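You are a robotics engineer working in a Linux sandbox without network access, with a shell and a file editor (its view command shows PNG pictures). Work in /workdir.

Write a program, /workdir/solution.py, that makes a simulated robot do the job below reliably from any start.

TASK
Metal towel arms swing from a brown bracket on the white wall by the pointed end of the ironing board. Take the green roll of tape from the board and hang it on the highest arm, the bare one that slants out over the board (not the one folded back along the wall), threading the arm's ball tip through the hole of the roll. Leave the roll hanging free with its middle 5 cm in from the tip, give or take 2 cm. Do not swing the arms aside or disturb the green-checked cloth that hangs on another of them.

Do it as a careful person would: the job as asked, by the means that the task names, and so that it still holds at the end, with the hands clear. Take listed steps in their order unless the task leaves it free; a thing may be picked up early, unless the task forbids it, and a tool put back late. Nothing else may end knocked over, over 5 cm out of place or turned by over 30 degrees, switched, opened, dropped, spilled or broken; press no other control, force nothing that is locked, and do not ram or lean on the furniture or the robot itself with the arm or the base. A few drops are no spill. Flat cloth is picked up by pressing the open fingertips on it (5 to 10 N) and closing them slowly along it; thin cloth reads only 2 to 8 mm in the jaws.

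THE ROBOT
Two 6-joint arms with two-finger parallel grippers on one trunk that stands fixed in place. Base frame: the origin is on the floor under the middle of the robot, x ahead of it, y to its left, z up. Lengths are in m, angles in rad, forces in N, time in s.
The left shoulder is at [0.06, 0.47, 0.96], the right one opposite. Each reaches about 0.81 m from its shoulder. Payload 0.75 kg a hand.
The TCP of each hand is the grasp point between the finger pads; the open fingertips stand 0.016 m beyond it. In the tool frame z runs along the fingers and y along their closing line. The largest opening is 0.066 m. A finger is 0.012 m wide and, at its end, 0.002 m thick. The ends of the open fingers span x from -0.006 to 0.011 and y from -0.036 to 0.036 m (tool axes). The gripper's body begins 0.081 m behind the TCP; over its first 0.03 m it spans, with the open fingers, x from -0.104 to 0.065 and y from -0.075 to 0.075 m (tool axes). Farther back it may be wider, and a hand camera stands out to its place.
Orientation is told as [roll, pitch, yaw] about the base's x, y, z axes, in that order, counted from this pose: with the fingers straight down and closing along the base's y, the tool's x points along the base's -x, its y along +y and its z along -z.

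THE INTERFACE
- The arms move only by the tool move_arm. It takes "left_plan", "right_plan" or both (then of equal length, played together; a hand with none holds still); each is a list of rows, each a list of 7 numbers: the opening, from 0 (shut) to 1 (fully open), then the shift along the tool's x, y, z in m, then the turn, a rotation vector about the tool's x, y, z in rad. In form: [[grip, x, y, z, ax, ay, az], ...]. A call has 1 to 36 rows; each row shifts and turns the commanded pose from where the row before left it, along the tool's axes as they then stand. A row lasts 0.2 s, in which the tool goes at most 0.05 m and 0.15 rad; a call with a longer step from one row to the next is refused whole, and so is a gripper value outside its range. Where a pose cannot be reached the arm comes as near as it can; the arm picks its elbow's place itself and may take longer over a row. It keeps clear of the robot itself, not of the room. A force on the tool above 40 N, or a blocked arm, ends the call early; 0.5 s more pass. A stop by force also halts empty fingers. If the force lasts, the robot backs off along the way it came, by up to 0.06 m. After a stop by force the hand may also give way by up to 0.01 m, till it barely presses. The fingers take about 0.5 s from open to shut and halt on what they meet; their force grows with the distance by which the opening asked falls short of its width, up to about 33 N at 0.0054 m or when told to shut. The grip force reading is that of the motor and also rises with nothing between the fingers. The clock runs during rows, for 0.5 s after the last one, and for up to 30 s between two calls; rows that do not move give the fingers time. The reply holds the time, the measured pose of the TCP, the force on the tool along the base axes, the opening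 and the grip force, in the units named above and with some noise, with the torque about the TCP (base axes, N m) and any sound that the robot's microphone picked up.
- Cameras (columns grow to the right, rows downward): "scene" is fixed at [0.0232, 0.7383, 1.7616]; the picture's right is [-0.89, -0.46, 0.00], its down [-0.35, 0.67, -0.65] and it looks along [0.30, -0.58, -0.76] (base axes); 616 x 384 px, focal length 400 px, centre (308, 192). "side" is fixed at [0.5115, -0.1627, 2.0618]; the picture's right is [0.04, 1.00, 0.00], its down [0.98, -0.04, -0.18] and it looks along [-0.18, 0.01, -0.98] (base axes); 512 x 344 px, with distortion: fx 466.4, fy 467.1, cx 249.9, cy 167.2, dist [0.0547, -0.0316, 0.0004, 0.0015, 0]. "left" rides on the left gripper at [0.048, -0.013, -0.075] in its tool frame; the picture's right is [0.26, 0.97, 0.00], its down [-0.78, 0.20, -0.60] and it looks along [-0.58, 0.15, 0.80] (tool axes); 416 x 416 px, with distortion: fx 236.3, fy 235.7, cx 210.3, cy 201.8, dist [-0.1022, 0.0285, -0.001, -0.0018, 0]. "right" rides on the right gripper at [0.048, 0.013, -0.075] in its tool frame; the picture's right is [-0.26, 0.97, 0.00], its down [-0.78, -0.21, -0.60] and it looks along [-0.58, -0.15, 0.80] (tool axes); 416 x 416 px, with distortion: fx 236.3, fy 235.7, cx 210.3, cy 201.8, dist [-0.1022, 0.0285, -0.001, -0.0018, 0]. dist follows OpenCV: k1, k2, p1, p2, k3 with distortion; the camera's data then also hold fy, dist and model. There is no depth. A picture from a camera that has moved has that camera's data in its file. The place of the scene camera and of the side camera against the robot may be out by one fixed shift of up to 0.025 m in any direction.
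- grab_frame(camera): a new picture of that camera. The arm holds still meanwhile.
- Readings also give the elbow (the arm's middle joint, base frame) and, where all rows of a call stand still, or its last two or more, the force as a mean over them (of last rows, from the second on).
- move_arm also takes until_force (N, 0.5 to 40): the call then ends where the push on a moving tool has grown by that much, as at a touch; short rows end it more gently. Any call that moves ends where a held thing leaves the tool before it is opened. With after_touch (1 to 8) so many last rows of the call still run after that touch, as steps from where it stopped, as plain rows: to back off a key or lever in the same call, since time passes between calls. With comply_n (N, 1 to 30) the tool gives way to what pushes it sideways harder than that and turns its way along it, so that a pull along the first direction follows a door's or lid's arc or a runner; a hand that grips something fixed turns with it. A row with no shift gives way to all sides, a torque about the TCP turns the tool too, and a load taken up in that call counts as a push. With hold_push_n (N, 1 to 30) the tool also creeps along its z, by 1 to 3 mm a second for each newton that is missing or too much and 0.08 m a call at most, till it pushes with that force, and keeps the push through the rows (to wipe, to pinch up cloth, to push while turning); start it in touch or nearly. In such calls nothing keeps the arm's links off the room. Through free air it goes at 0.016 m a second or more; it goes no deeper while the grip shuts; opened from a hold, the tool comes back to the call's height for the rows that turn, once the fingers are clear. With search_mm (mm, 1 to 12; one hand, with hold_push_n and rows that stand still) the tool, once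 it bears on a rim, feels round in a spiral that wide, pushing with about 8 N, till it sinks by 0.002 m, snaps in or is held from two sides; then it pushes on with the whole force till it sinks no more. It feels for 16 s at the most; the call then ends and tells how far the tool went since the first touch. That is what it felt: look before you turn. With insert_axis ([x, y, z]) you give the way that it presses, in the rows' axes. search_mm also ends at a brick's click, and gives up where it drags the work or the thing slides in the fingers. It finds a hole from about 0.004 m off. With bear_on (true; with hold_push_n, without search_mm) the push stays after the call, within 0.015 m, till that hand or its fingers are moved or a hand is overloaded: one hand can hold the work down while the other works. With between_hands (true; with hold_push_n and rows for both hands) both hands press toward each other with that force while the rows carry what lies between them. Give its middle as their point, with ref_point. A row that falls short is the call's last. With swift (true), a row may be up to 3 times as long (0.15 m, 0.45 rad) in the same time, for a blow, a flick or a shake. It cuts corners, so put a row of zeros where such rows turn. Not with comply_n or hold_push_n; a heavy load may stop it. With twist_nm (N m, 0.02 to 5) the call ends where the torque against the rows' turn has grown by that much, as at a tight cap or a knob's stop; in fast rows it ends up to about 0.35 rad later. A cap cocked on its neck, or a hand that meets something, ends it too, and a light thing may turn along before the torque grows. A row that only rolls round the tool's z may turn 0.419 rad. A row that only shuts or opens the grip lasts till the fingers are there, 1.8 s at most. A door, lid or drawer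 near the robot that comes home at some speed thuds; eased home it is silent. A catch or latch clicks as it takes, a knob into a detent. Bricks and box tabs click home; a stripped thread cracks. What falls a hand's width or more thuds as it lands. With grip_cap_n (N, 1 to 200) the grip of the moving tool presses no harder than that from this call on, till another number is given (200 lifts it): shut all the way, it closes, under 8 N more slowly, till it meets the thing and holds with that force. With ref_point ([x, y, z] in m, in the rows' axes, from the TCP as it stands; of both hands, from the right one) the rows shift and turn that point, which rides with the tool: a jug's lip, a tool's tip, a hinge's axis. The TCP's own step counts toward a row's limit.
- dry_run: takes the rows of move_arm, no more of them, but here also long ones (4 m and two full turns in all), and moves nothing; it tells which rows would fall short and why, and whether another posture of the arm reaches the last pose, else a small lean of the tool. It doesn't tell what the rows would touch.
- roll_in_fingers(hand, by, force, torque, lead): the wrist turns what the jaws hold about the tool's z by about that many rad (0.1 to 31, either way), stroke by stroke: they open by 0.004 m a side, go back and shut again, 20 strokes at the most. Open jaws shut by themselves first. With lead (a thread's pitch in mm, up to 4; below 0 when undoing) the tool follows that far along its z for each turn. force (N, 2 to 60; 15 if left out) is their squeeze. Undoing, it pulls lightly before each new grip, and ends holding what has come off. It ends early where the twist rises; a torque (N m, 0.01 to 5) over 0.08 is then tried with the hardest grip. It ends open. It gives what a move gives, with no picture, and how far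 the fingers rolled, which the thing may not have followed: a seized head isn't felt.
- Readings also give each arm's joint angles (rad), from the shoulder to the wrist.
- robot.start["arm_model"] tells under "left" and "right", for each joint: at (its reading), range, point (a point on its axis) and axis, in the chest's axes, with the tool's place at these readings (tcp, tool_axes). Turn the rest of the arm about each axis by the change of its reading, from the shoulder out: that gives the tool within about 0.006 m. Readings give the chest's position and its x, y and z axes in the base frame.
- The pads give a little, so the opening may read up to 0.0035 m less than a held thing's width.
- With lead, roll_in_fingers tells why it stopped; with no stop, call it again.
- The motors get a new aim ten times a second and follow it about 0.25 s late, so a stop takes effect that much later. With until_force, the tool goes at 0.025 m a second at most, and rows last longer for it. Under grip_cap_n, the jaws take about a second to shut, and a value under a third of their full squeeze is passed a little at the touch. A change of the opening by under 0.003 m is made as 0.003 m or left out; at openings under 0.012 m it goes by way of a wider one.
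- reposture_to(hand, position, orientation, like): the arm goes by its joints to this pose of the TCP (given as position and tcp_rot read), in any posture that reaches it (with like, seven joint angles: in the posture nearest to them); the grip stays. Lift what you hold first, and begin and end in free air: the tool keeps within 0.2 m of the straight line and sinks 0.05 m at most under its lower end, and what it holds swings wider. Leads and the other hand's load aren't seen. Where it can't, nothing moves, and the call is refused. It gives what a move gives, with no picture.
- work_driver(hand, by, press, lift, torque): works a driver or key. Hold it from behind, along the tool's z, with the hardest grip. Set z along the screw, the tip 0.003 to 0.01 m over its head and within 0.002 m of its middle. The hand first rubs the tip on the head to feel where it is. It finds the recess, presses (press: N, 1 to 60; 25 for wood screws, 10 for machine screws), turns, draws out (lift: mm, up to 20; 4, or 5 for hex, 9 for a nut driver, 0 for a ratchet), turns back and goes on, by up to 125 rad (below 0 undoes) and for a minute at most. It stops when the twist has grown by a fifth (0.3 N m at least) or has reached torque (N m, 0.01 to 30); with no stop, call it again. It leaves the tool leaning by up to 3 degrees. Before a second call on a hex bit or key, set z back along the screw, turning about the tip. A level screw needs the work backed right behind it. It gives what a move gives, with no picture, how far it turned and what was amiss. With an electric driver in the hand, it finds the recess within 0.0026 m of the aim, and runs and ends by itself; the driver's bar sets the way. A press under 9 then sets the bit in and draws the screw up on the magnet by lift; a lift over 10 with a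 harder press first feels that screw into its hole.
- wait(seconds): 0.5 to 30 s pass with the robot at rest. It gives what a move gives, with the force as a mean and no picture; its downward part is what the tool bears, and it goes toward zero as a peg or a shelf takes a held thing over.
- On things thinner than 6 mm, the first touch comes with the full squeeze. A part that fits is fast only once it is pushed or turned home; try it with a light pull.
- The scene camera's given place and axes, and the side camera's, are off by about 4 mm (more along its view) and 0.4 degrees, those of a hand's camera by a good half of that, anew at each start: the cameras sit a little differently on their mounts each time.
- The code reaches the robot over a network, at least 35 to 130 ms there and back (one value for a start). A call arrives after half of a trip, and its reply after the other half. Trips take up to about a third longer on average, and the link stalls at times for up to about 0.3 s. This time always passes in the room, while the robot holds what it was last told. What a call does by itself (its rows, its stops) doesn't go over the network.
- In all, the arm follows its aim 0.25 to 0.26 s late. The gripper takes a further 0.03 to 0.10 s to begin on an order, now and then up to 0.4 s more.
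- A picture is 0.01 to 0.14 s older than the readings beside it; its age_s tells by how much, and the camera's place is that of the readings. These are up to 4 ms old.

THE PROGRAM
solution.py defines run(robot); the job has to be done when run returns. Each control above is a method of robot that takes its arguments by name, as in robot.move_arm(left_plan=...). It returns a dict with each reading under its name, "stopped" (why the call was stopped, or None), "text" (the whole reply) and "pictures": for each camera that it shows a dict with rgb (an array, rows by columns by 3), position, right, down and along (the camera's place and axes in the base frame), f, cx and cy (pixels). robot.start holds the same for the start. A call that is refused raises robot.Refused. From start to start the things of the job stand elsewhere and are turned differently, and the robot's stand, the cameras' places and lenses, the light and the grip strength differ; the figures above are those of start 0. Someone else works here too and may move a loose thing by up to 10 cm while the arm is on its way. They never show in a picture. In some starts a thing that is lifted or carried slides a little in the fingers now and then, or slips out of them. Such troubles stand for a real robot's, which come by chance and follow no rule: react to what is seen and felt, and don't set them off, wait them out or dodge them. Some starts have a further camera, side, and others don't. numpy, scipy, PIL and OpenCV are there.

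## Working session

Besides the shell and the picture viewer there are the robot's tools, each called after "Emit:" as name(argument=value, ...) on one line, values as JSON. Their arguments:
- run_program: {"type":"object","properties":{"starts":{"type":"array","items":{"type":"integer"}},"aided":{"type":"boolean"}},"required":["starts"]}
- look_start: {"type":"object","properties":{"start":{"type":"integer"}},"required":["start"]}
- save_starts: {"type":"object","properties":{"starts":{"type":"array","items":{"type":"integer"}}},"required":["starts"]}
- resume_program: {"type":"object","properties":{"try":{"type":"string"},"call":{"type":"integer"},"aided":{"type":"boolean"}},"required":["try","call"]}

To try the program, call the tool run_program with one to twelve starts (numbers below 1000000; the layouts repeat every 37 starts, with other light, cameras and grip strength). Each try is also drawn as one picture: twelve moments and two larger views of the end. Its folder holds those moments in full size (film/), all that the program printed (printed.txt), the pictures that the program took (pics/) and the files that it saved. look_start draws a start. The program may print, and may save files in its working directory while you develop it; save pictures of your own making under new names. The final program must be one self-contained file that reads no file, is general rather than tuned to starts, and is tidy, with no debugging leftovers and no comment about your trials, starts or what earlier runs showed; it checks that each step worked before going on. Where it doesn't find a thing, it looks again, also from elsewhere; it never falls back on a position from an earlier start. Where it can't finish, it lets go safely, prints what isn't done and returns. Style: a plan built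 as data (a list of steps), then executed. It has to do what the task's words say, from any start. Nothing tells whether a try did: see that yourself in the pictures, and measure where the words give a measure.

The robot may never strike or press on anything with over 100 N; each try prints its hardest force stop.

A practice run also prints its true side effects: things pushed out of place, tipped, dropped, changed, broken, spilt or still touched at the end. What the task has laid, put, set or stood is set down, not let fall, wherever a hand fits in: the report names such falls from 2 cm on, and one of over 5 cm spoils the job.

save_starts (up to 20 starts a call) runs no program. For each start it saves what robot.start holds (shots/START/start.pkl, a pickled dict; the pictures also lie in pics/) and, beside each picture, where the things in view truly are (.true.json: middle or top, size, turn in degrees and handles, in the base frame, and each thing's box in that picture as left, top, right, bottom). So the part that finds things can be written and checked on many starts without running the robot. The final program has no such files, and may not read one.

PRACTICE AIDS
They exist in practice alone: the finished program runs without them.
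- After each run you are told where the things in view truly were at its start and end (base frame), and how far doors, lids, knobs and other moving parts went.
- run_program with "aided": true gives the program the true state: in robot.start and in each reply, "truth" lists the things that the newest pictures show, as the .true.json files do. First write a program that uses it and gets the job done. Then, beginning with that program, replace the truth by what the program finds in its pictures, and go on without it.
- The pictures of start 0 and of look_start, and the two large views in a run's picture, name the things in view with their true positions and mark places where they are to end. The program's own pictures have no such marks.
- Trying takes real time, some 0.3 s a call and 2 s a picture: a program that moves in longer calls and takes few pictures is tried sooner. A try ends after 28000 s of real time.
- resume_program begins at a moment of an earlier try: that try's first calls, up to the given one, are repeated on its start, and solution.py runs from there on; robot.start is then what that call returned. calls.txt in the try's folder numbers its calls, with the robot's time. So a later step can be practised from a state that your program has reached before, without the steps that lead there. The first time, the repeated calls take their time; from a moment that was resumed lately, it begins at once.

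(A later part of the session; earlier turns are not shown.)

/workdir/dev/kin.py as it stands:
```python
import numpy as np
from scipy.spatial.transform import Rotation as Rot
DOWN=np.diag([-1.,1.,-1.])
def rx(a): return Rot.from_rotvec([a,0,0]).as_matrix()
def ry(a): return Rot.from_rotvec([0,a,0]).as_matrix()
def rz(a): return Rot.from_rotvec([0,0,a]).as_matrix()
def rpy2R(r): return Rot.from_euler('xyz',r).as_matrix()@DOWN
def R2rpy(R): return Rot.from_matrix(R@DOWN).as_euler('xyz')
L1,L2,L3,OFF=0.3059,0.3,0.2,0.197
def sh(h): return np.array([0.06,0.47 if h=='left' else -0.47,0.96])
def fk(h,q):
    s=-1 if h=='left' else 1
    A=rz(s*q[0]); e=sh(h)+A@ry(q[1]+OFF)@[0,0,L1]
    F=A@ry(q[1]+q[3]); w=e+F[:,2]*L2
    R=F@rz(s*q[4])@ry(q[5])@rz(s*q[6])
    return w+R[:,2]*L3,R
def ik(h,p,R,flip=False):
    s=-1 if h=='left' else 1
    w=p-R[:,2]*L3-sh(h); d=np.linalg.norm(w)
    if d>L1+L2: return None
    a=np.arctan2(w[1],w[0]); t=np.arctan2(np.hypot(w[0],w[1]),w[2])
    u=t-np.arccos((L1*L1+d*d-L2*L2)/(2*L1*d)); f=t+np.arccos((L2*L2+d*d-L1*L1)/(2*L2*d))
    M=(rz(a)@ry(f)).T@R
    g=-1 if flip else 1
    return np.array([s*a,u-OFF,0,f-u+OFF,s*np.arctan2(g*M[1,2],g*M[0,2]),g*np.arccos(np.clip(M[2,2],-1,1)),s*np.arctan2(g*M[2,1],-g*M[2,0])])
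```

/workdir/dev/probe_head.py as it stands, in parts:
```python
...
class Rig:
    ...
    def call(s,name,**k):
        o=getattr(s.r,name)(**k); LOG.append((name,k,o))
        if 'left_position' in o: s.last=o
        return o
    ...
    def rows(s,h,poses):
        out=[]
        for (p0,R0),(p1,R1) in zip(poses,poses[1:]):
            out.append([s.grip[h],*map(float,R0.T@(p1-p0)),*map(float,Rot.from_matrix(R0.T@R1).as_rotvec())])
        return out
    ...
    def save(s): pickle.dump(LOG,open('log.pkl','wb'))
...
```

```bash
cd /workdir/runs/003_start1; ls . pics film | head -80; cut -c1-330 printed.txt | grep -v "^{" | head -70; python3 - <<'E'
import pickle
L=pickle.load(open('log.pkl','rb'))
for n,k,o in L:
    if n=='dry_run': print({a:b for a,b in o.items() if a!='truth'})
E
```

```text
.:
calls.txt
film
film.png
log.pkl
pics
printed.txt
solution.py

film:
00_0s.png
01_6s.png
02_6s.png
03_12s.png
04_12s.png
05_15s.png
06_15s.png
07_21s.png
08_21s.png
09_26s.png
10_26s.png
11_26s.png

pics:
000_left.json
000_left.png
000_right.json
000_right.png
000_scene.json
000_scene.png
000_side.json
000_side.png
003_left.json
003_left.png
005_left.json
005_left.png
007_left.json
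007_left.png
010_left.json
010_left.png
012_left.json
012_left.png
014_left.json
014_left.png
016_left.json
016_left.png
026_left.json
026_left.png
028_scene.json
028_scene.png
029_side.json
029_side.png
033_left.json
033_left.png
035_left.json
035_left.png
037_left.json
037_left.png
039_left.json
039_left.png
041_left.json
041_left.png
043_left.json
043_left.png
044_scene.json
044_scene.png
045_side.json
045_side.png
<class 'list'>
t: 0.8
left_position: [0.2836, 0.2136, 1.1419]
left_tcp_rot: [0.007, 0.007, 0.0]
left_wrist_force: [0.6, -1.0, 1.1]
left_mean force: [0.52, -0.91, 0.46]
left_moment: [0.1, 0.05, 0.04]
left_gripper_width: 0.0661
left_grip_force: 0.0
left_joint angles: [0.853, -0.021, 0.0, 1.319, 0.002, 1.854, 0.852]
left_elbow: [0.0951, 0.4299, 1.2609]
right_position: [0.2843, -0.0609, 1.1392]
right_tcp_rot: [-0.012, 0.009, 0.002]
right_wrist_force: [6.9, 12.9, 10.7]
right_mean force: [5.28, 10.76, 8.82]
right_moment: [-0.41, 0.09, -0.05]
right_gripper_width: 0.0661
right_grip_force: 0.1
right_joint angles: [1.068, 0.6, 0.0, 0.387, 0.002, 2.168, 1.068]
right_elbow: [0.1652, -0.278, 1.1739]
left joints allow a turn about the tool's z of: [3.84, -2.094]
chest position: [0.0, 0.0, 0.9602]
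chest axes: [[1.0, 0.0, 0.0], [0.0, 1.0, 0.0], [0.0, 0.0, 1.0]]
dz0.15 left t 3.3 err mm [-2.2  1.7  1.1] deg [-0.2  0.1 -0.1] q [0.384, 0.553, 0.0, 0.833, 0.003, 1.758, -0.005] F [-23.4, 9.0, -9.9] w 0.0661 None []
dz0.15 left t 4.1 err mm [ 1.7  0.6 -0.2] deg [-0.2 -0.  -0.1] q [0.384, 0.571, 0.0, 0.805, 0.003, 1.766, -0.005] F [-24.9, 10.3, -11.8] w 0.0661 None []
dz0.15 left t 5.0 err mm [ 1.3  0.7 -0.2] deg [-0.2  0.1  0.2] q [0.384, 0.572, 0.0, 0.803, 0.003, 1.77, 0.0] F [-19.2, 8.7, -8.4] w 0.0661 None []
dz0.08 left t 6.2 err mm [ -1.3  -1.2 -13.5] deg [0.9 1.8 0. ] q [0.391, 0.574, 0.0, 1.079, -0.003, 1.525, 0.003] F [23.8, -8.8, 3.0] w 0.0661 None []
dz0.08 left t 7.0 err mm [-0.1 -2.  -2.8] deg [0.2 0.2 0. ] q [0.393, 0.55, 0.0, 1.086, -0.002, 1.511, 0.003] F [21.7, -9.9, 3.1] w 0.0661 None []
dz0.04 left t 8.0 err mm [ 0.1 -0.3  8.7] deg [-0.2 -0.8 -0.1] q [0.389, 0.546, 0.0, 1.185, -0.002, 1.396, 0.0] F [15.1, -6.9, 2.7] w 0.0661 None []
dz0.04 left t 8.8 err mm [1.3 0.  6.6] deg [-0.7 -0.9 -0.1] q [0.384, 0.546, 0.0, 1.192, 0.005, 1.384, -0.007] F [9.7, -4.9, 4.6] w 0.0661 None []
small left t 9.6 err mm [-0.1  0.1 -0.4] deg [0. 0. 0.] q [0.38, 0.546, 0.0, 1.192, 0.005, 1.384, -0.01] F [0.5, -2.0, 1.7] w 0.0661 None []
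small left t 10.3 err mm [-0.5 -1.1  0.2] deg [0. 0. 0.] q [0.379, 0.546, 0.0, 1.192, 0.005, 1.384, -0.012] F [1.0, -0.6, 1.7] w 0.0661 None []
small left t 11.1 err mm [-0.1 -0.1 -0.3] deg [0. 0. 0.] q [0.375, 0.546, 0.0, 1.192, 0.005, 1.384, -0.016] F [1.5, -0.6, 2.3] w 0.0661 None []
small left t 11.8 err mm [-0.4 -0.2  0. ] deg [0. 0. 0.] q [0.372, 0.546, 0.0, 1.192, 0.005, 1.382, -0.019] F [0.2, -0.5, 1.9] w 0.0661 None []
small left t 12.6 err mm [0.8 1.9 0. ] deg [0. 0. 0.] q [0.372, 0.548, 0.0, 1.192, 0.005, 1.382, -0.019] F [-10.2, 3.6, -0.9] w 0.0661 None []
small left t 13.4 err mm [ 1.   1.6 -0.1] deg [-0.  -0.1  0.1] q [0.372, 0.548, 0.0, 1.192, 0.005, 1.381, -0.017] F [-0.3, 1.0, 1.1] w 0.0661 None []
small left t 14.2 err mm [0.3 0.3 0. ] deg [0. 0. 0.] q [0.375, 0.548, 0.0, 1.192, 0.005, 1.381, -0.016] F [-5.5, 4.0, -0.1] w 0.0661 None []
small left t 14.9 err mm [-0.1 -0.2  0. ] deg [0. 0. 0.] q [0.379, 0.548, 0.0, 1.192, 0.005, 1.382, -0.01] F [-7.7, 3.7, -1.1] w 0.0661 None []
taken
up left t 17.0 err mm [-0.1 -0.9  2.1] deg [-0.1 -0.3  0.1] q [0.389, 0.712, 0.0, 0.365, 0.0, 2.061, 0.002] F [-19.7, 9.2, -10.9] w 0.0661 None []
pre left t 20.9 err mm [1.7 0.8 1.7] deg [ 0.3 -0.1  0.4] q [1.196, 0.012, 0.0, 2.232, -2.416, 0.813, 2.59] F [2.2, -1.9, 6.6] w 0.0661 None []
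pre left t 21.7 err mm [-0.9 -0.8  0.2] deg [-0.2 -0.4 -0.1] q [1.201, 0.017, 0.0, 2.238, -2.433, 0.829, 2.611] F [0.8, -2.1, 6.6] w 0.0661 None []
pre left t 22.9 err mm [-5.2  2.1 -4.8] deg [ 0.6  0.1 -0.5] q [1.1, 0.208, 0.0, 1.983, -2.515, 0.712, 2.637] F [-7.6, 11.7, 0.5] w 0.0661 None []
pre left t 23.7 err mm [ 0.1 -0.4 -0.7] deg [ 0.1  0.2 -0.2] q [1.093, 0.215, 0.0, 1.958, -2.51, 0.7, 2.632] F [-8.0, 12.6, -0.7] w 0.0661 None []
pre left t 24.7 err mm [ 0.9  1.1 -1.7] deg [-0.1  0.2  0.1] q [1.038, 0.372, 0.0, 1.717, -2.513, 0.611, 2.609] F [-8.8, 12.9, -0.5] w 0.0661 None []
pre left t 25.5 err mm [ 2.3 -0.9 -1.1] deg [-0.   0.   0.2] q [1.038, 0.379, 0.0, 1.707, -2.513, 0.607, 2.602] F [-7.3, 11.9, 2.0] w 0.0661 None []
{'stopped': None, 'text': 'left hand would fall short: row 2 (row 2: the arm is stretched; short by 0.465 m and 0.0 rad; no clear posture reaches the last pose from here)', 'left hand would fall short': 'row 2 (row 2: the arm is stretched; short by 0.465 m and 0.0 rad; no clear posture reaches the last pose from here)', 'pictures': {}}
```

View /workdir/runs/003_start1/film.png

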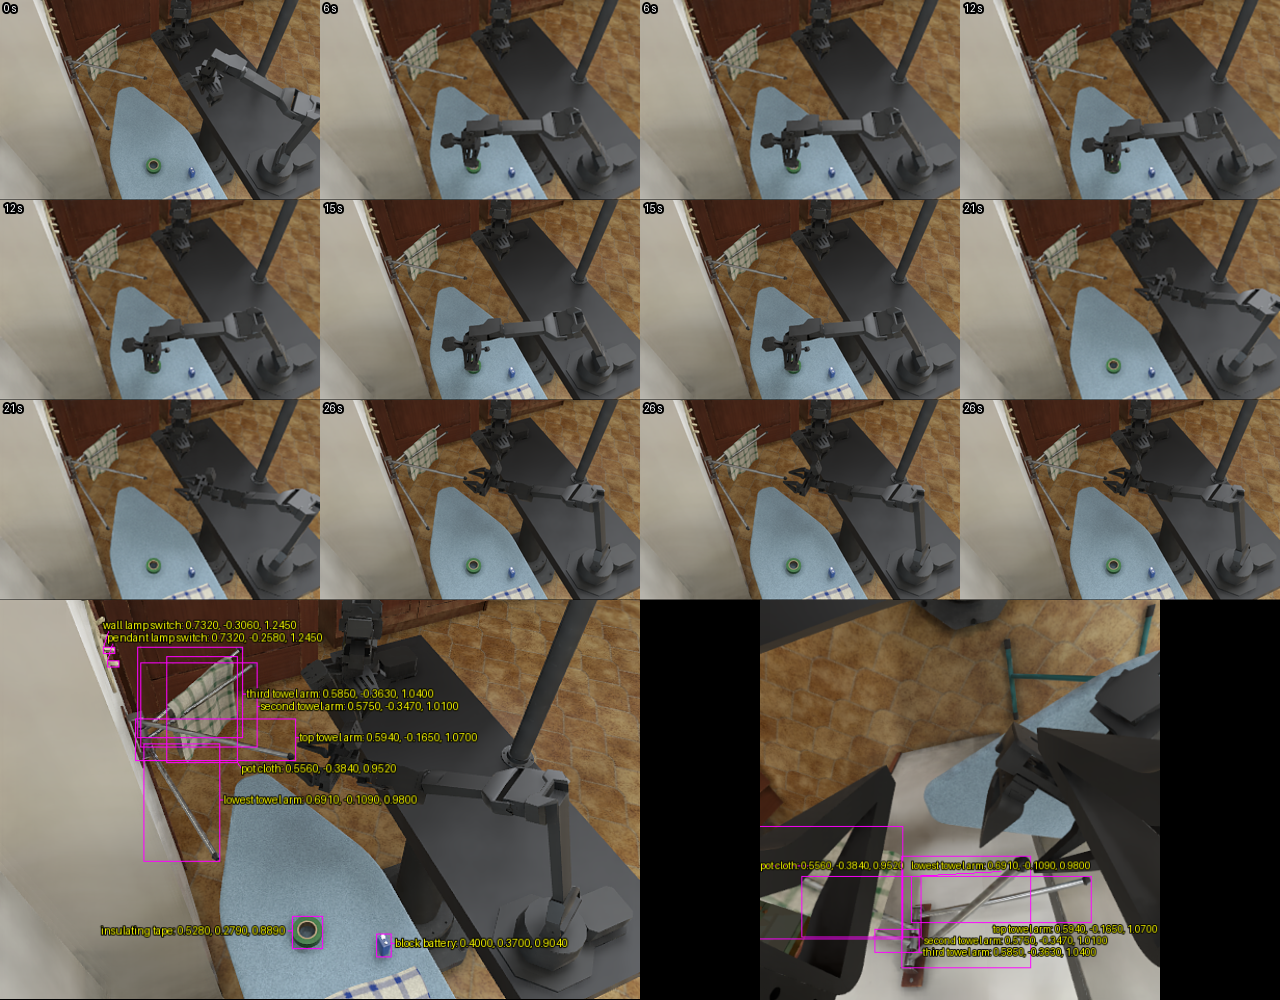

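```bash
cd /workdir; cat > dev/mont.py <<'E'
import sys,cv2,numpy as np
def mont(ims,nc,out,size=None):
    ims=[cv2.imread(i) if isinstance(i,str) else i for i in ims]
    size=size or ims[0].shape[1::-1]
    ims=[cv2.resize(i,size,interpolation=cv2.INTER_CUBIC if size[0]>i.shape[1] else cv2.INTER_AREA) for i in ims]
    while len(ims)%nc: ims.append(np.zeros_like(ims[0]))
    cv2.imwrite(out,np.vstack([np.hstack(ims[i:i+nc]) for i in range(0,len(ims),nc)]))
if __name__=='__main__':
    mont(sys.argv[4:],int(sys.argv[1]),sys.argv[3],tuple(map(int,sys.argv[2].split('x'))))
E
cd runs/003_start1/pics; python3 ../../../dev/mont.py 3 560x560 /workdir/v.png 007_left.png 012_left.png 026_left.png 035_left.png 039_left.png 043_left.png; grep -v "^{" ../printed.txt | sed -n '/^small/,$p' | sed -n 9,12p | cut -c1-200
```

```text
taken
up left t 17.0 err mm [-0.1 -0.9  2.1] deg [-0.1 -0.3  0.1] q [0.389, 0.712, 0.0, 0.365, 0.0, 2.061, 0.002] F [-19.7, 9.2, -10.9] w 0.0661 None []
pre left t 20.9 err mm [1.7 0.8 1.7] deg [ 0.3 -0.1  0.4] q [1.196, 0.012, 0.0, 2.232, -2.416, 0.813, 2.59] F [2.2, -1.9, 6.6] w 0.0661 None []
pre left t 21.7 err mm [-0.9 -0.8  0.2] deg [-0.2 -0.4 -0.1] q [1.201, 0.017, 0.0, 2.238, -2.433, 0.829, 2.611] F [0.8, -2.1, 6.6] w 0.0661 None []
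```

View /workdir/v.png

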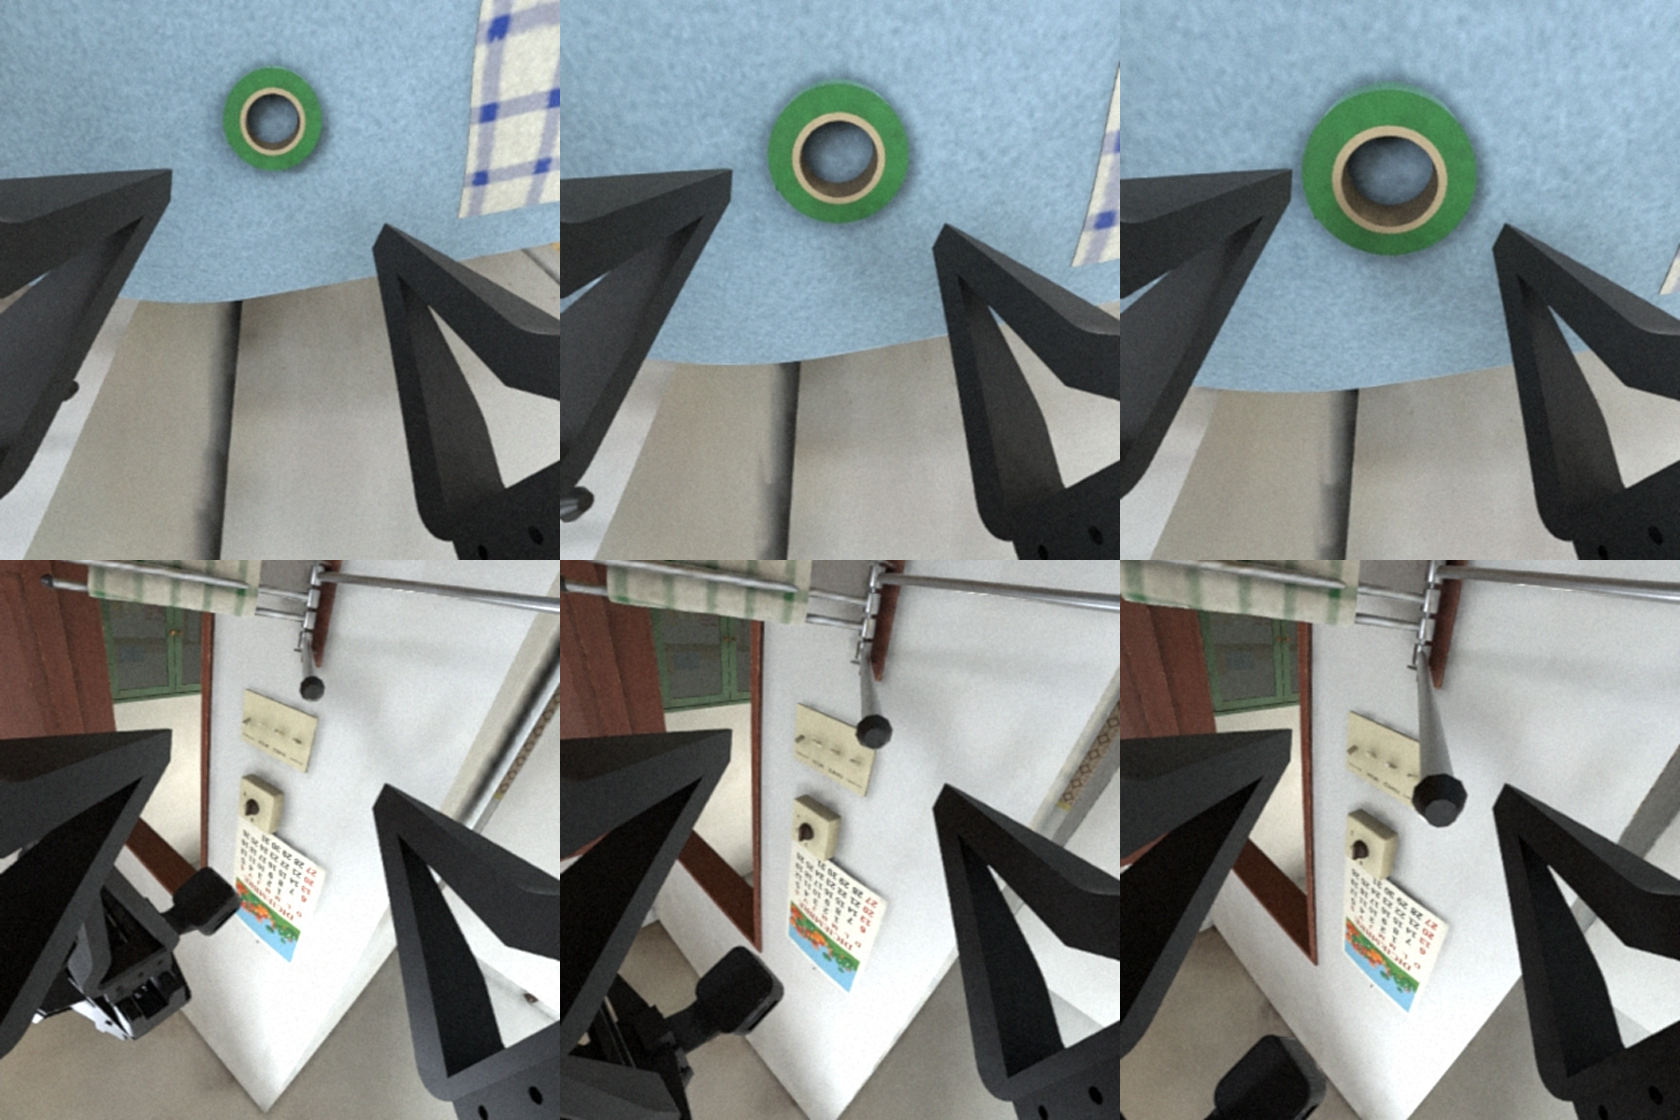

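```bash
cd /workdir/dev; cat > cam.py <<'E'
import numpy as np,cv2
def proj(c,P):
    P=np.asarray(P,float); A=np.array([c['right'],c['down'],c['along']]); X=(P-c['position'])@A.T
    x,y=X[...,0]/X[...,2],X[...,1]/X[...,2]
    k1,k2,p1,p2,k3=c.get('dist',np.zeros(5)); r=x*x+y*y; s=1+r*(k1+r*(k2+r*k3))
    return np.stack([c['cx']+c['f']*(x*s+2*p1*x*y+p2*(r+2*x*x)),c['cy']+c.get('fy',c['f'])*(y*s+p1*(r+2*y*y)+2*p2*x*y)],-1)
E
python3 - <<'E'
import pickle,numpy as np,cv2
from kin import *; from cam import *; from mont import mont
L=pickle.load(open('../runs/003_start1/log.pkl','rb'))
ims=[]
tip=np.array([0.474,-0.064,1.07]);piv=np.array([0.719,-0.27,1.07])
fr=[o['pictures']['left'] for n,k,o in L if n=='grab_frame' and k['camera']=='left']
print([list(o) for n,k,o in L if n=='grab_frame'][0])
last=None
for n,k,o in L:
    if 'left_position' in o: last=o
    if n=='grab_frame' and k['camera']=='left':
        c=o['pictures']['left']; R=rpy2R(last['left_tcp_rot']); 
        print((R.T@(c['position']-last['left_position'])).round(4),(R.T@c['right']).round(3),(R.T@c['down']).round(3),(R.T@c['along']).round(3))
for c in (fr[2],fr[7],fr[9],fr[11],fr[13]):
    im=cv2.resize(c['rgb'][:,:,::-1],None,fx=4,fy=4,interpolation=cv2.INTER_CUBIC)
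    t=np.linspace(0,6.28,60)
    P=[np.array([0.528,0.279,0.898])+0.031*np.c_[np.cos(t),np.sin(t),0*t],np.array([tip,piv,[0.663, 0.045, 0.98],[0.436, -0.42, 1.01],[0.719,-0.27,0.98]])]
    for u in proj(c,np.vstack(P)):
        if np.abs(u).max()<1000: cv2.circle(im,tuple(np.int32((u+0.5)*4)),3,(0,0,255),-1)
    ims.append(im[:960,500:1250])
c=L[-2][2]['pictures']['scene']; u=proj(c,tip).astype(int)
ims.append(cv2.resize(c['rgb'][u[1]-60:u[1]+60,u[0]-60:u[0]+34,::-1],(750,960),interpolation=cv2.INTER_CUBIC))
mont(ims,3,'../v.png',(600,768))
E
```

```text
['stopped', 'text', 'taken', 'truth', 'pictures']
[ 0.0474 -0.0126 -0.0747] [ 0.254  0.967 -0.001] [-0.776  0.203 -0.598] [-0.578  0.152  0.802]
[ 0.0478 -0.013  -0.0752] [ 0.254  0.967 -0.001] [-0.777  0.203 -0.596] [-0.576  0.152  0.803]
[ 0.0477 -0.0132 -0.0751] [ 0.255  0.967 -0.003] [-0.778  0.204 -0.595] [-0.574  0.154  0.804]
[ 0.048  -0.013  -0.0742] [ 0.253  0.967 -0.002] [-0.777  0.202 -0.596] [-0.576  0.152  0.803]
[ 0.0482 -0.0128 -0.075 ] [ 0.253  0.968 -0.001] [-0.775  0.202 -0.599] [-0.58   0.152  0.8  ]
[ 0.0476 -0.0133 -0.0746] [ 0.254  0.967 -0.001] [-0.776  0.203 -0.597] [-0.577  0.153  0.802]
[ 0.048  -0.013  -0.0748] [ 0.254  0.967 -0.001] [-0.776  0.203 -0.597] [-0.577  0.152  0.802]
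[ 0.0476 -0.0129 -0.075 ] [ 0.254  0.967 -0.001] [-0.777  0.203 -0.596] [-0.576  0.152  0.803]
[ 0.0481 -0.0131 -0.0749] [0.254 0.967 0.003] [-0.775  0.206 -0.598] [-0.579  0.15   0.802]
[ 0.0477 -0.0131 -0.0752] [0.255 0.967 0.004] [-0.776  0.207 -0.595] [-0.576  0.149  0.803]
[ 0.0476 -0.0131 -0.0745] [0.256 0.967 0.002] [-0.776  0.207 -0.595] [-0.576  0.151  0.804]
[ 0.0478 -0.0129 -0.075 ] [0.255 0.967 0.002] [-0.777  0.206 -0.595] [-0.576  0.15   0.804]
[ 0.0478 -0.0131 -0.0746] [0.256 0.967 0.   ] [-0.776  0.206 -0.596] [-0.576  0.152  0.803]
[ 0.0479 -0.013  -0.075 ] [0.254 0.967 0.002] [-0.777  0.205 -0.595] [-0.576  0.15   0.804]
```

View /workdir/v.png

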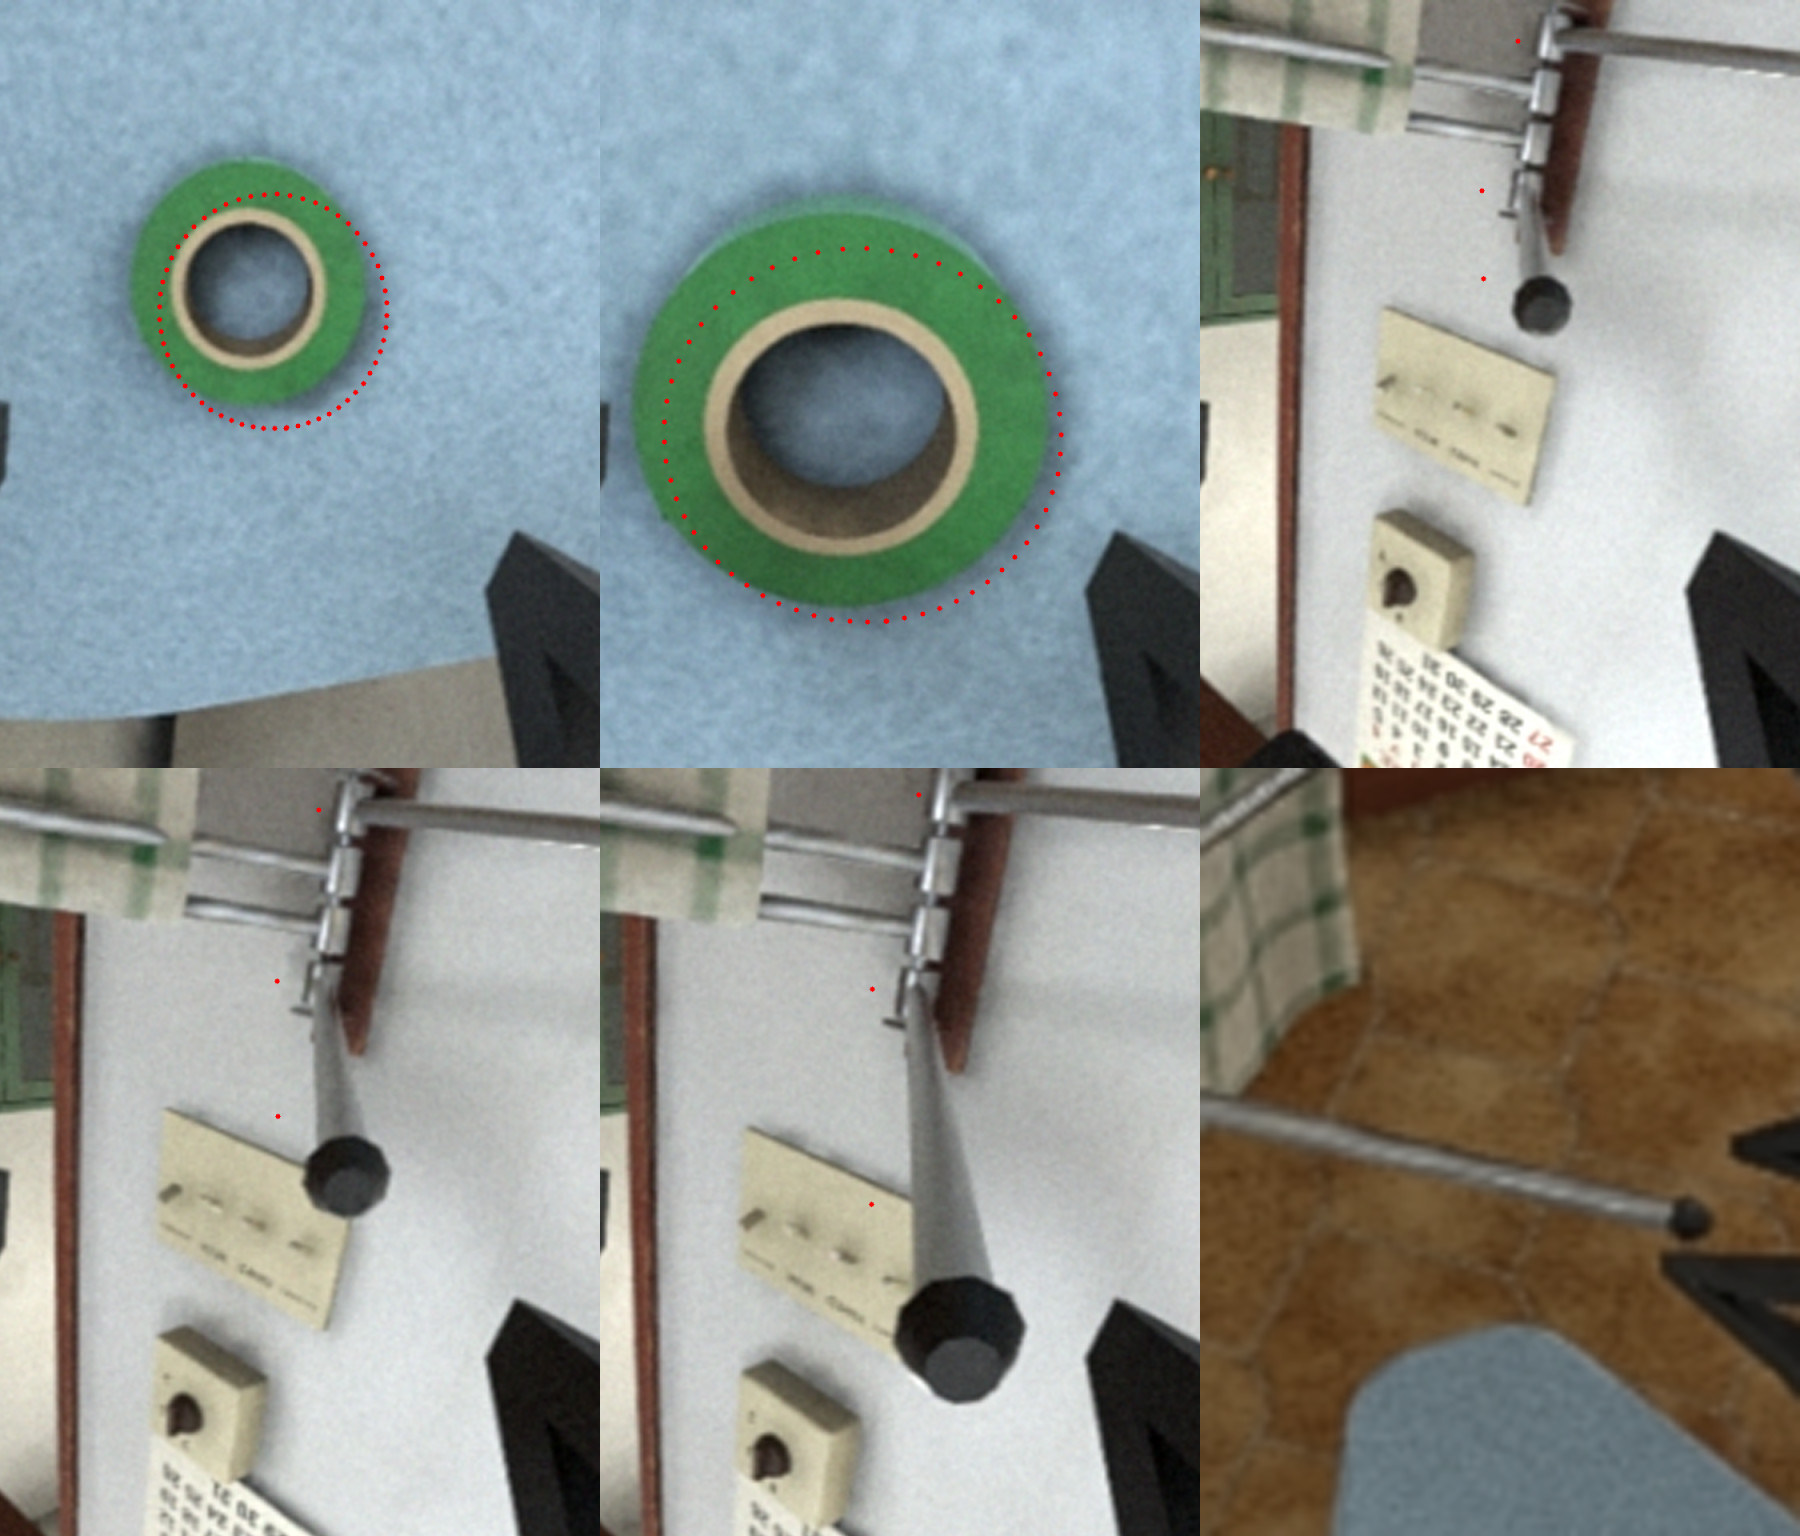

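```bash
cd /workdir/dev; cat >> cam.py <<'E'
def rays(c,uv):
    uv=np.asarray(uv,float); K=np.array([[c['f'],0,c['cx']],[0,c.get('fy',c['f']),c['cy']],[0,0,1]])
    n=cv2.undistortPointsIter(uv.reshape(-1,1,2),K,np.asarray(c.get('dist',np.zeros(5)),float),None,None,(3,30,1e-9)).reshape(-1,2)
    d=np.c_[n,np.ones(len(n))]@np.array([c['right'],c['down'],c['along']])
    return (d/np.linalg.norm(d,axis=1)[:,None]).reshape(uv.shape[:-1]+(3,))
E
python3 - <<'E'
import pickle,numpy as np,cv2
from kin import *; from cam import *
from scipy.ndimage import map_coordinates as mc, gaussian_filter as gf
from scipy.optimize import least_squares as ls
np.set_printoptions(precision=4,suppress=True,linewidth=150)
L=pickle.load(open('../runs/003_start1/log.pkl','rb'))
fr=[o['pictures']['left'] for n,k,o in L if n=='grab_frame' and k['camera']=='left']
def radial(F,c0,r0,r1,sign,n=72):
    t=np.linspace(0,2*np.pi,n,endpoint=False); r=np.arange(r0,r1,0.1)
    X=c0[0]+np.cos(t)[:,None]*r;Y=c0[1]+np.sin(t)[:,None]*r
    g=np.gradient(mc(F,[Y,X],order=3),axis=1)*sign; k=g.argmax(1)
    return np.c_[X[range(n),k],Y[range(n),k]]
obs=[]
for c,u,r in zip(fr[8:],[(231,95),(231,95),(233,127),(233,127),(238,178),(238,178)],[9,9,13,13,19.5,19.5]):
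    F=gf(c['rgb'].astype(float).mean(2),0.6)
    for it in range(2):
        e=radial(F,u,r*0.7,r*1.35,1); d=rays(c,e)
        s=ls(lambda x:np.arccos(np.clip(d@rays(c,x[:2]),-1,1))-x[2],[*u,r/236],loss='soft_l1',f_scale=0.001,x_scale=[1,1,0.004]); u=s.x[:2]
    obs.append((c['position'],rays(c,u),s.x[2])); print(u,s.x[2],c['position'])
def res(x):
    B,R,w=x[:3],x[3],x[4:]
    return np.r_[np.concatenate([p+Rot.from_rotvec(w).apply(d)*R/np.sin(a)-B for p,d,a in obs]),w*0.002]
s=ls(res,[0.45,-0.04,1.07,0.009,0,0,0]); print(s.x,res(s.x)*1000, np.linalg.norm(s.x[:2]-[0.719,-0.27]))
# roll radii
for c,u,r in ((fr[2],(202,88),37),(fr[4],(207,113),52),(fr[7],(201,128),64)):
    im=gf(c['rgb'].astype(float),(0.6,0.6,0)); G=(im[...,1]-np.maximum(im[...,0],im[...,2]))
    u2=np.array(u)+[0,r*0.08]
    eo=radial(G,u,r*.85,r*1.15,-1); ec=radial(G,u2,r*.5,r*.8,1); ei=radial(im[...,0],u2,r*.4,r*.62,1)
    D=[rays(c,e) for e in (eo,ec,ei)]
    def res(x):
        n=Rot.from_rotvec([x[3],x[4],0]).apply([0,0,1]); o=[]
        for d,R in zip(D,(0.031,x[5],x[6])):
            P=c['position']+d*(((x[:3]-c['position'])@n)/(d@n))[:,None]; o.append(np.linalg.norm(P-x[:3],axis=1)-R)
        return np.concatenate(o)
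    s=ls(res,[0.528,0.279,0.898,0,0,0.02,0.0165],loss='cauchy',f_scale=0.0002); print(s.x,np.median(np.abs(res(s.x)))*1000)
# boxes
import json
for st in (0,1,5):
  for cam in ('scene','side'):
    c=pickle.load(open(f'../shots/{st}/start.pkl','rb'))['pictures'][cam]
    for t in json.load(open(f'../shots/{st}/pics/000_{cam}.true.json'))['things']:
        if t['name']=='insulating tape':
            a=np.linspace(0,6.28,100); P=np.array(t['centre'])+np.vstack([np.c_[0.031*np.cos(a),0.031*np.sin(a),0*a+z] for z in(-0.0095,0.0095)]); u=proj(c,P); print(st,cam,u.min(0),u.max(0),t['box'])
E
```

```text
[226.5517  94.3967] 0.035660473299787755 [0.2566 0.1034 1.0237]
[231.4061  95.3693] 0.035287550390602315 [0.2543 0.1022 1.022 ]
[234.0925 131.1781] 0.0500273170591819 [0.3118 0.0542 1.0181]
[232.7657 127.3771] 0.052213227334483185 [0.3166 0.0515 1.0218]
[234.4174 175.9485] 0.08033897558924663 [0.3632 0.0135 1.0207]
[236.8779 177.6556] 0.08185814392093319 [0.3645 0.0118 1.021 ]
[ 0.4428 -0.0307  1.0713  0.0083  0.0496 -0.0643 -0.0291] [-0.8706  0.5889  0.0298  0.0278  0.0887 -0.149   1.1501 -0.8429  0.2084  0.6494 -0.5364  0.1483 -0.466   0.3063 -0.1077 -0.4907  0.3955 -0.1298
  0.0992 -0.1285 -0.0582] 0.36539834753024897
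[ 0.5197  0.2736  0.9006 -0.0478  0.0337  0.0207  0.0171] 0.0855784401022023
[ 0.5216  0.2759  0.901  -0.0355  0.0321  0.0206  0.0172] 0.06089002239441539
[ 0.5229  0.2767  0.9009 -0.041   0.0309  0.0206  0.0172] 0.0548800305819816
0 scene [238.4236 156.1994] [259.5183 175.0868] [238, 160, 259, 178]
0 side [328.3708 262.428 ] [355.4386 289.0611] [333, 263, 359, 290]
1 scene [285.5025 298.5671] [314.8403 329.5154] [281, 304, 310, 335]
1 side [265.3195  90.5197] [283.475  109.2138] [266, 92, 284, 110]
5 scene [351.405  127.4571] [373.816  148.2915] [354, 130, 377, 150]
5 side [204.4135 102.4304] [224.9385 123.3563] [207, 102, 227, 122]
```

```bash
cd /workdir; cat > dev/p2.py <<'E'
def run(robot):
    g=Rig(robot); h='left'; rng=np.random.default_rng(0); data=[]
    try:
        q=np.array([0.1,0.2,0,1.1,0.0,1.4,0.0]); p,R=fk(h,q)
        o=g.call('reposture_to',hand=h,position=list(map(float,p)),orientation=list(map(float,R2rpy(R))),like=list(map(float,q)))
        print(o['t'],o['left_joint angles'])
        def move(q1,n):
            nonlocal q
            o=g.call('move_arm',left_plan=g.rows(h,[fk(h,q+(q1-q)*t) for t in np.linspace(0,1,n+1)])); q=q1
            data.append((q.copy(),np.array(o['left_joint angles']),o['left_position'],o['left_tcp_rot'],o['t']))
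        m=np.array([1,1,0,1,1,1,1.])
        for base in (np.array([0.1,0.2,0,1.1,0.0,1.4,0.0]),np.array([0.2,0.8,0,0.8,0.8,-0.6+1.2,0.5])):
            move(base,14)
            for sg in (1,-1):
                for i in range(7): move(q+sg*0.008*m,1)
            for i in range(4): move(q+(-1)**i*0.05*m,3)
            o=g.call('wait',seconds=2); data.append((q.copy(),np.array(o['left_joint angles']),o['left_position'],o['left_tcp_rot'],o['t']))
        pickle.dump(data,open('data.pkl','wb'))
    finally:
        g.save()
E
cat dev/kin.py dev/probe_head.py dev/p2.py > solution.py; cd dev; python3 -c "
from kin import *
for q in ([0.1,0.2,0,1.1,0.0,1.4,0.0],[0.2,0.8,0,0.8,0.8,0.6,0.5]): print(fk('left',np.array(q))[0])"
```

```text
[0.55035866 0.42080002 1.14154388]
[0.74904454 0.24766616 1.03382572]
```

Emit:
run_program(starts=[31,21,23])

```text
start 31: the program ran to its end; ended at 47 s after 41 calls; force stops 0; side effects: none; picture: runs/004_start31/film.png
truly, at the start (base frame, m): insulating tape middle [0.431, 0.213, 0.889], turned 159.0 degrees; pot cloth middle [0.656, -0.334, 0.952], its own corners [[0.739, -0.252, 0.864], [0.563, -0.382, 0.85], [0.57, -0.412, 0.873], [0.751, -0.277, 0.857]], 14% lying open; block battery middle [0.379, 0.38, 0.904], turned -90.0 degrees; top towel arm middle [0.694, -0.115, 1.07], turned to 42.0 degrees (shut 0.0, open 122.0)
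truly, at the end (base frame, m): insulating tape middle [0.431, 0.213, 0.889], turned 159.0 degrees; pot cloth middle [0.656, -0.334, 0.952], its own corners [[0.739, -0.252, 0.864], [0.563, -0.382, 0.85], [0.57, -0.412, 0.873], [0.751, -0.277, 0.857]], 14% lying open; lowest towel arm middle [0.791, -0.059, 0.98], turned to 2.0 degrees (shut 0.0, open 122.0); top towel arm middle [0.694, -0.115, 1.07], turned to 42.0 degrees (shut 0.0, open 122.0); ironing board middle [0.479, 0.45, 0.439], turned -90.0 degrees; block battery middle [0.379, 0.38, 0.904], turned -90.0 degrees
truly, parts that move: top towel arm turns from 0 (shut) to 122 (open) degrees: 42 at the start, 42 to 42 on the way, 42 at the end; lowest towel arm turns from 0 (shut) to 122 (open) degrees: 2 at the start, 2 to 2 on the way, 2 at the end
1.6 [0.103, 0.208, 0.0, 1.105, 0.0, 1.415, 0.002]

start 21: the program ran to its end; ended at 48 s after 41 calls; force stops 0; side effects: none; picture: runs/004_start21/film.png
truly, at the start (base frame, m): insulating tape middle [0.371, 0.099, 0.889], turned -90.0 degrees; pot cloth middle [0.606, -0.484, 0.952], its own corners [[0.689, -0.403, 0.864], [0.513, -0.532, 0.85], [0.52, -0.562, 0.873], [0.701, -0.428, 0.857]], 14% lying open; block battery middle [0.364, 0.23, 0.904], turned -90.0 degrees; top towel arm middle [0.644, -0.265, 1.07], turned to 42.0 degrees (shut 0.0, open 122.0); second towel arm middle [0.625, -0.447, 1.01], turned to 110.0 degrees (shut 0.0, open 122.0); ironing board middle [0.464, 0.3, 0.439], turned -90.0 degrees; third towel arm middle [0.635, -0.464, 1.04], turned to 117.0 degrees (shut 0.0, open 122.0)
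truly, at the end (base frame, m): insulating tape middle [0.371, 0.099, 0.889], turned -90.0 degrees; pot cloth middle [0.606, -0.484, 0.952], its own corners [[0.689, -0.403, 0.864], [0.513, -0.532, 0.85], [0.52, -0.562, 0.873], [0.701, -0.428, 0.857]], 14% lying open; ironing board middle [0.464, 0.3, 0.439], turned -90.0 degrees; top towel arm middle [0.644, -0.265, 1.07], turned to 42.0 degrees (shut 0.0, open 122.0); tray cloth middle [0.464, 0.449, 0.88], its own corners [[0.319, 0.627, 0.88], [0.318, 0.285, 0.88], [0.6, 0.277, 0.88], [0.601, 0.618, 0.88]], 100% lying open; block battery middle [0.364, 0.23, 0.904], turned -90.0 degrees; second towel arm middle [0.625, -0.447, 1.01], turned to 110.0 degrees (shut 0.0, open 122.0); third towel arm middle [0.635, -0.464, 1.04], turned to 117.0 degrees (shut 0.0, open 122.0)
truly, parts that move: top towel arm turns from 0 (shut) to 122 (open) degrees: 42 at the start, 42 to 42 on the way, 42 at the end; second towel arm turns from 0 (shut) to 122 (open) degrees: 110 at the start, 110 to 110 on the way, 110 at the end; third towel arm turns from 0 (shut) to 122 (open) degrees: 117 at the start, 117 to 117 on the way, 117 at the end; lowest towel arm turns from 0 (shut) to 122 (open) degrees: 2 at the start, 2 to 2 on the way, 2 at the end
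1.9 [0.103, 0.244, 0.0, 1.093, 0.0, 1.412, 0.005]

start 23: the program ran to its end; ended at 48 s after 41 calls; force stops 0; side effects: none; picture: runs/004_start23/film.png
truly, at the start (base frame, m): insulating tape middle [0.511, 0.171, 0.889], turned 135.0 degrees; pot cloth middle [0.606, -0.484, 0.952], its own corners [[0.689, -0.403, 0.864], [0.513, -0.532, 0.85], [0.52, -0.562, 0.873], [0.701, -0.428, 0.857]], 14% lying open; block battery middle [0.391, 0.23, 0.904], turned -90.0 degrees; top towel arm middle [0.644, -0.265, 1.07], turned to 42.0 degrees (shut 0.0, open 122.0); second towel arm middle [0.625, -0.447, 1.01], turned to 110.0 degrees (shut 0.0, open 122.0); third towel arm middle [0.635, -0.464, 1.04], turned to 117.0 degrees (shut 0.0, open 122.0); ironing board middle [0.491, 0.3, 0.439], turned -90.0 degrees
truly, at the end (base frame, m): insulating tape middle [0.511, 0.171, 0.889], turned 135.0 degrees; pot cloth middle [0.606, -0.484, 0.952], its own corners [[0.689, -0.403, 0.864], [0.513, -0.532, 0.85], [0.52, -0.562, 0.873], [0.701, -0.428, 0.857]], 14% lying open; ironing board middle [0.491, 0.3, 0.439], turned -90.0 degrees; tray cloth middle [0.491, 0.449, 0.88], its own corners [[0.346, 0.627, 0.88], [0.345, 0.285, 0.88], [0.627, 0.276, 0.88], [0.628, 0.618, 0.88]], 100% lying open; top towel arm middle [0.644, -0.265, 1.07], turned to 42.0 degrees (shut 0.0, open 122.0); block battery middle [0.391, 0.23, 0.904], turned -90.0 degrees; second towel arm middle [0.625, -0.447, 1.01], turned to 110.0 degrees (shut 0.0, open 122.0); third towel arm middle [0.635, -0.464, 1.04], turned to 117.0 degrees (shut 0.0, open 122.0)
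truly, parts that move: top towel arm turns from 0 (shut) to 122 (open) degrees: 42 at the start, 42 to 42 on the way, 42 at the end; second towel arm turns from 0 (shut) to 122 (open) degrees: 110 at the start, 110 to 110 on the way, 110 at the end; third towel arm turns from 0 (shut) to 122 (open) degrees: 117 at the start, 117 to 117 on the way, 117 at the end; lowest towel arm turns from 0 (shut) to 122 (open) degrees: 2 at the start, 2 to 2 on the way, 2 at the end
1.9 [0.103, 0.241, 0.0, 1.1, 0.0, 1.405, 0.005]
```

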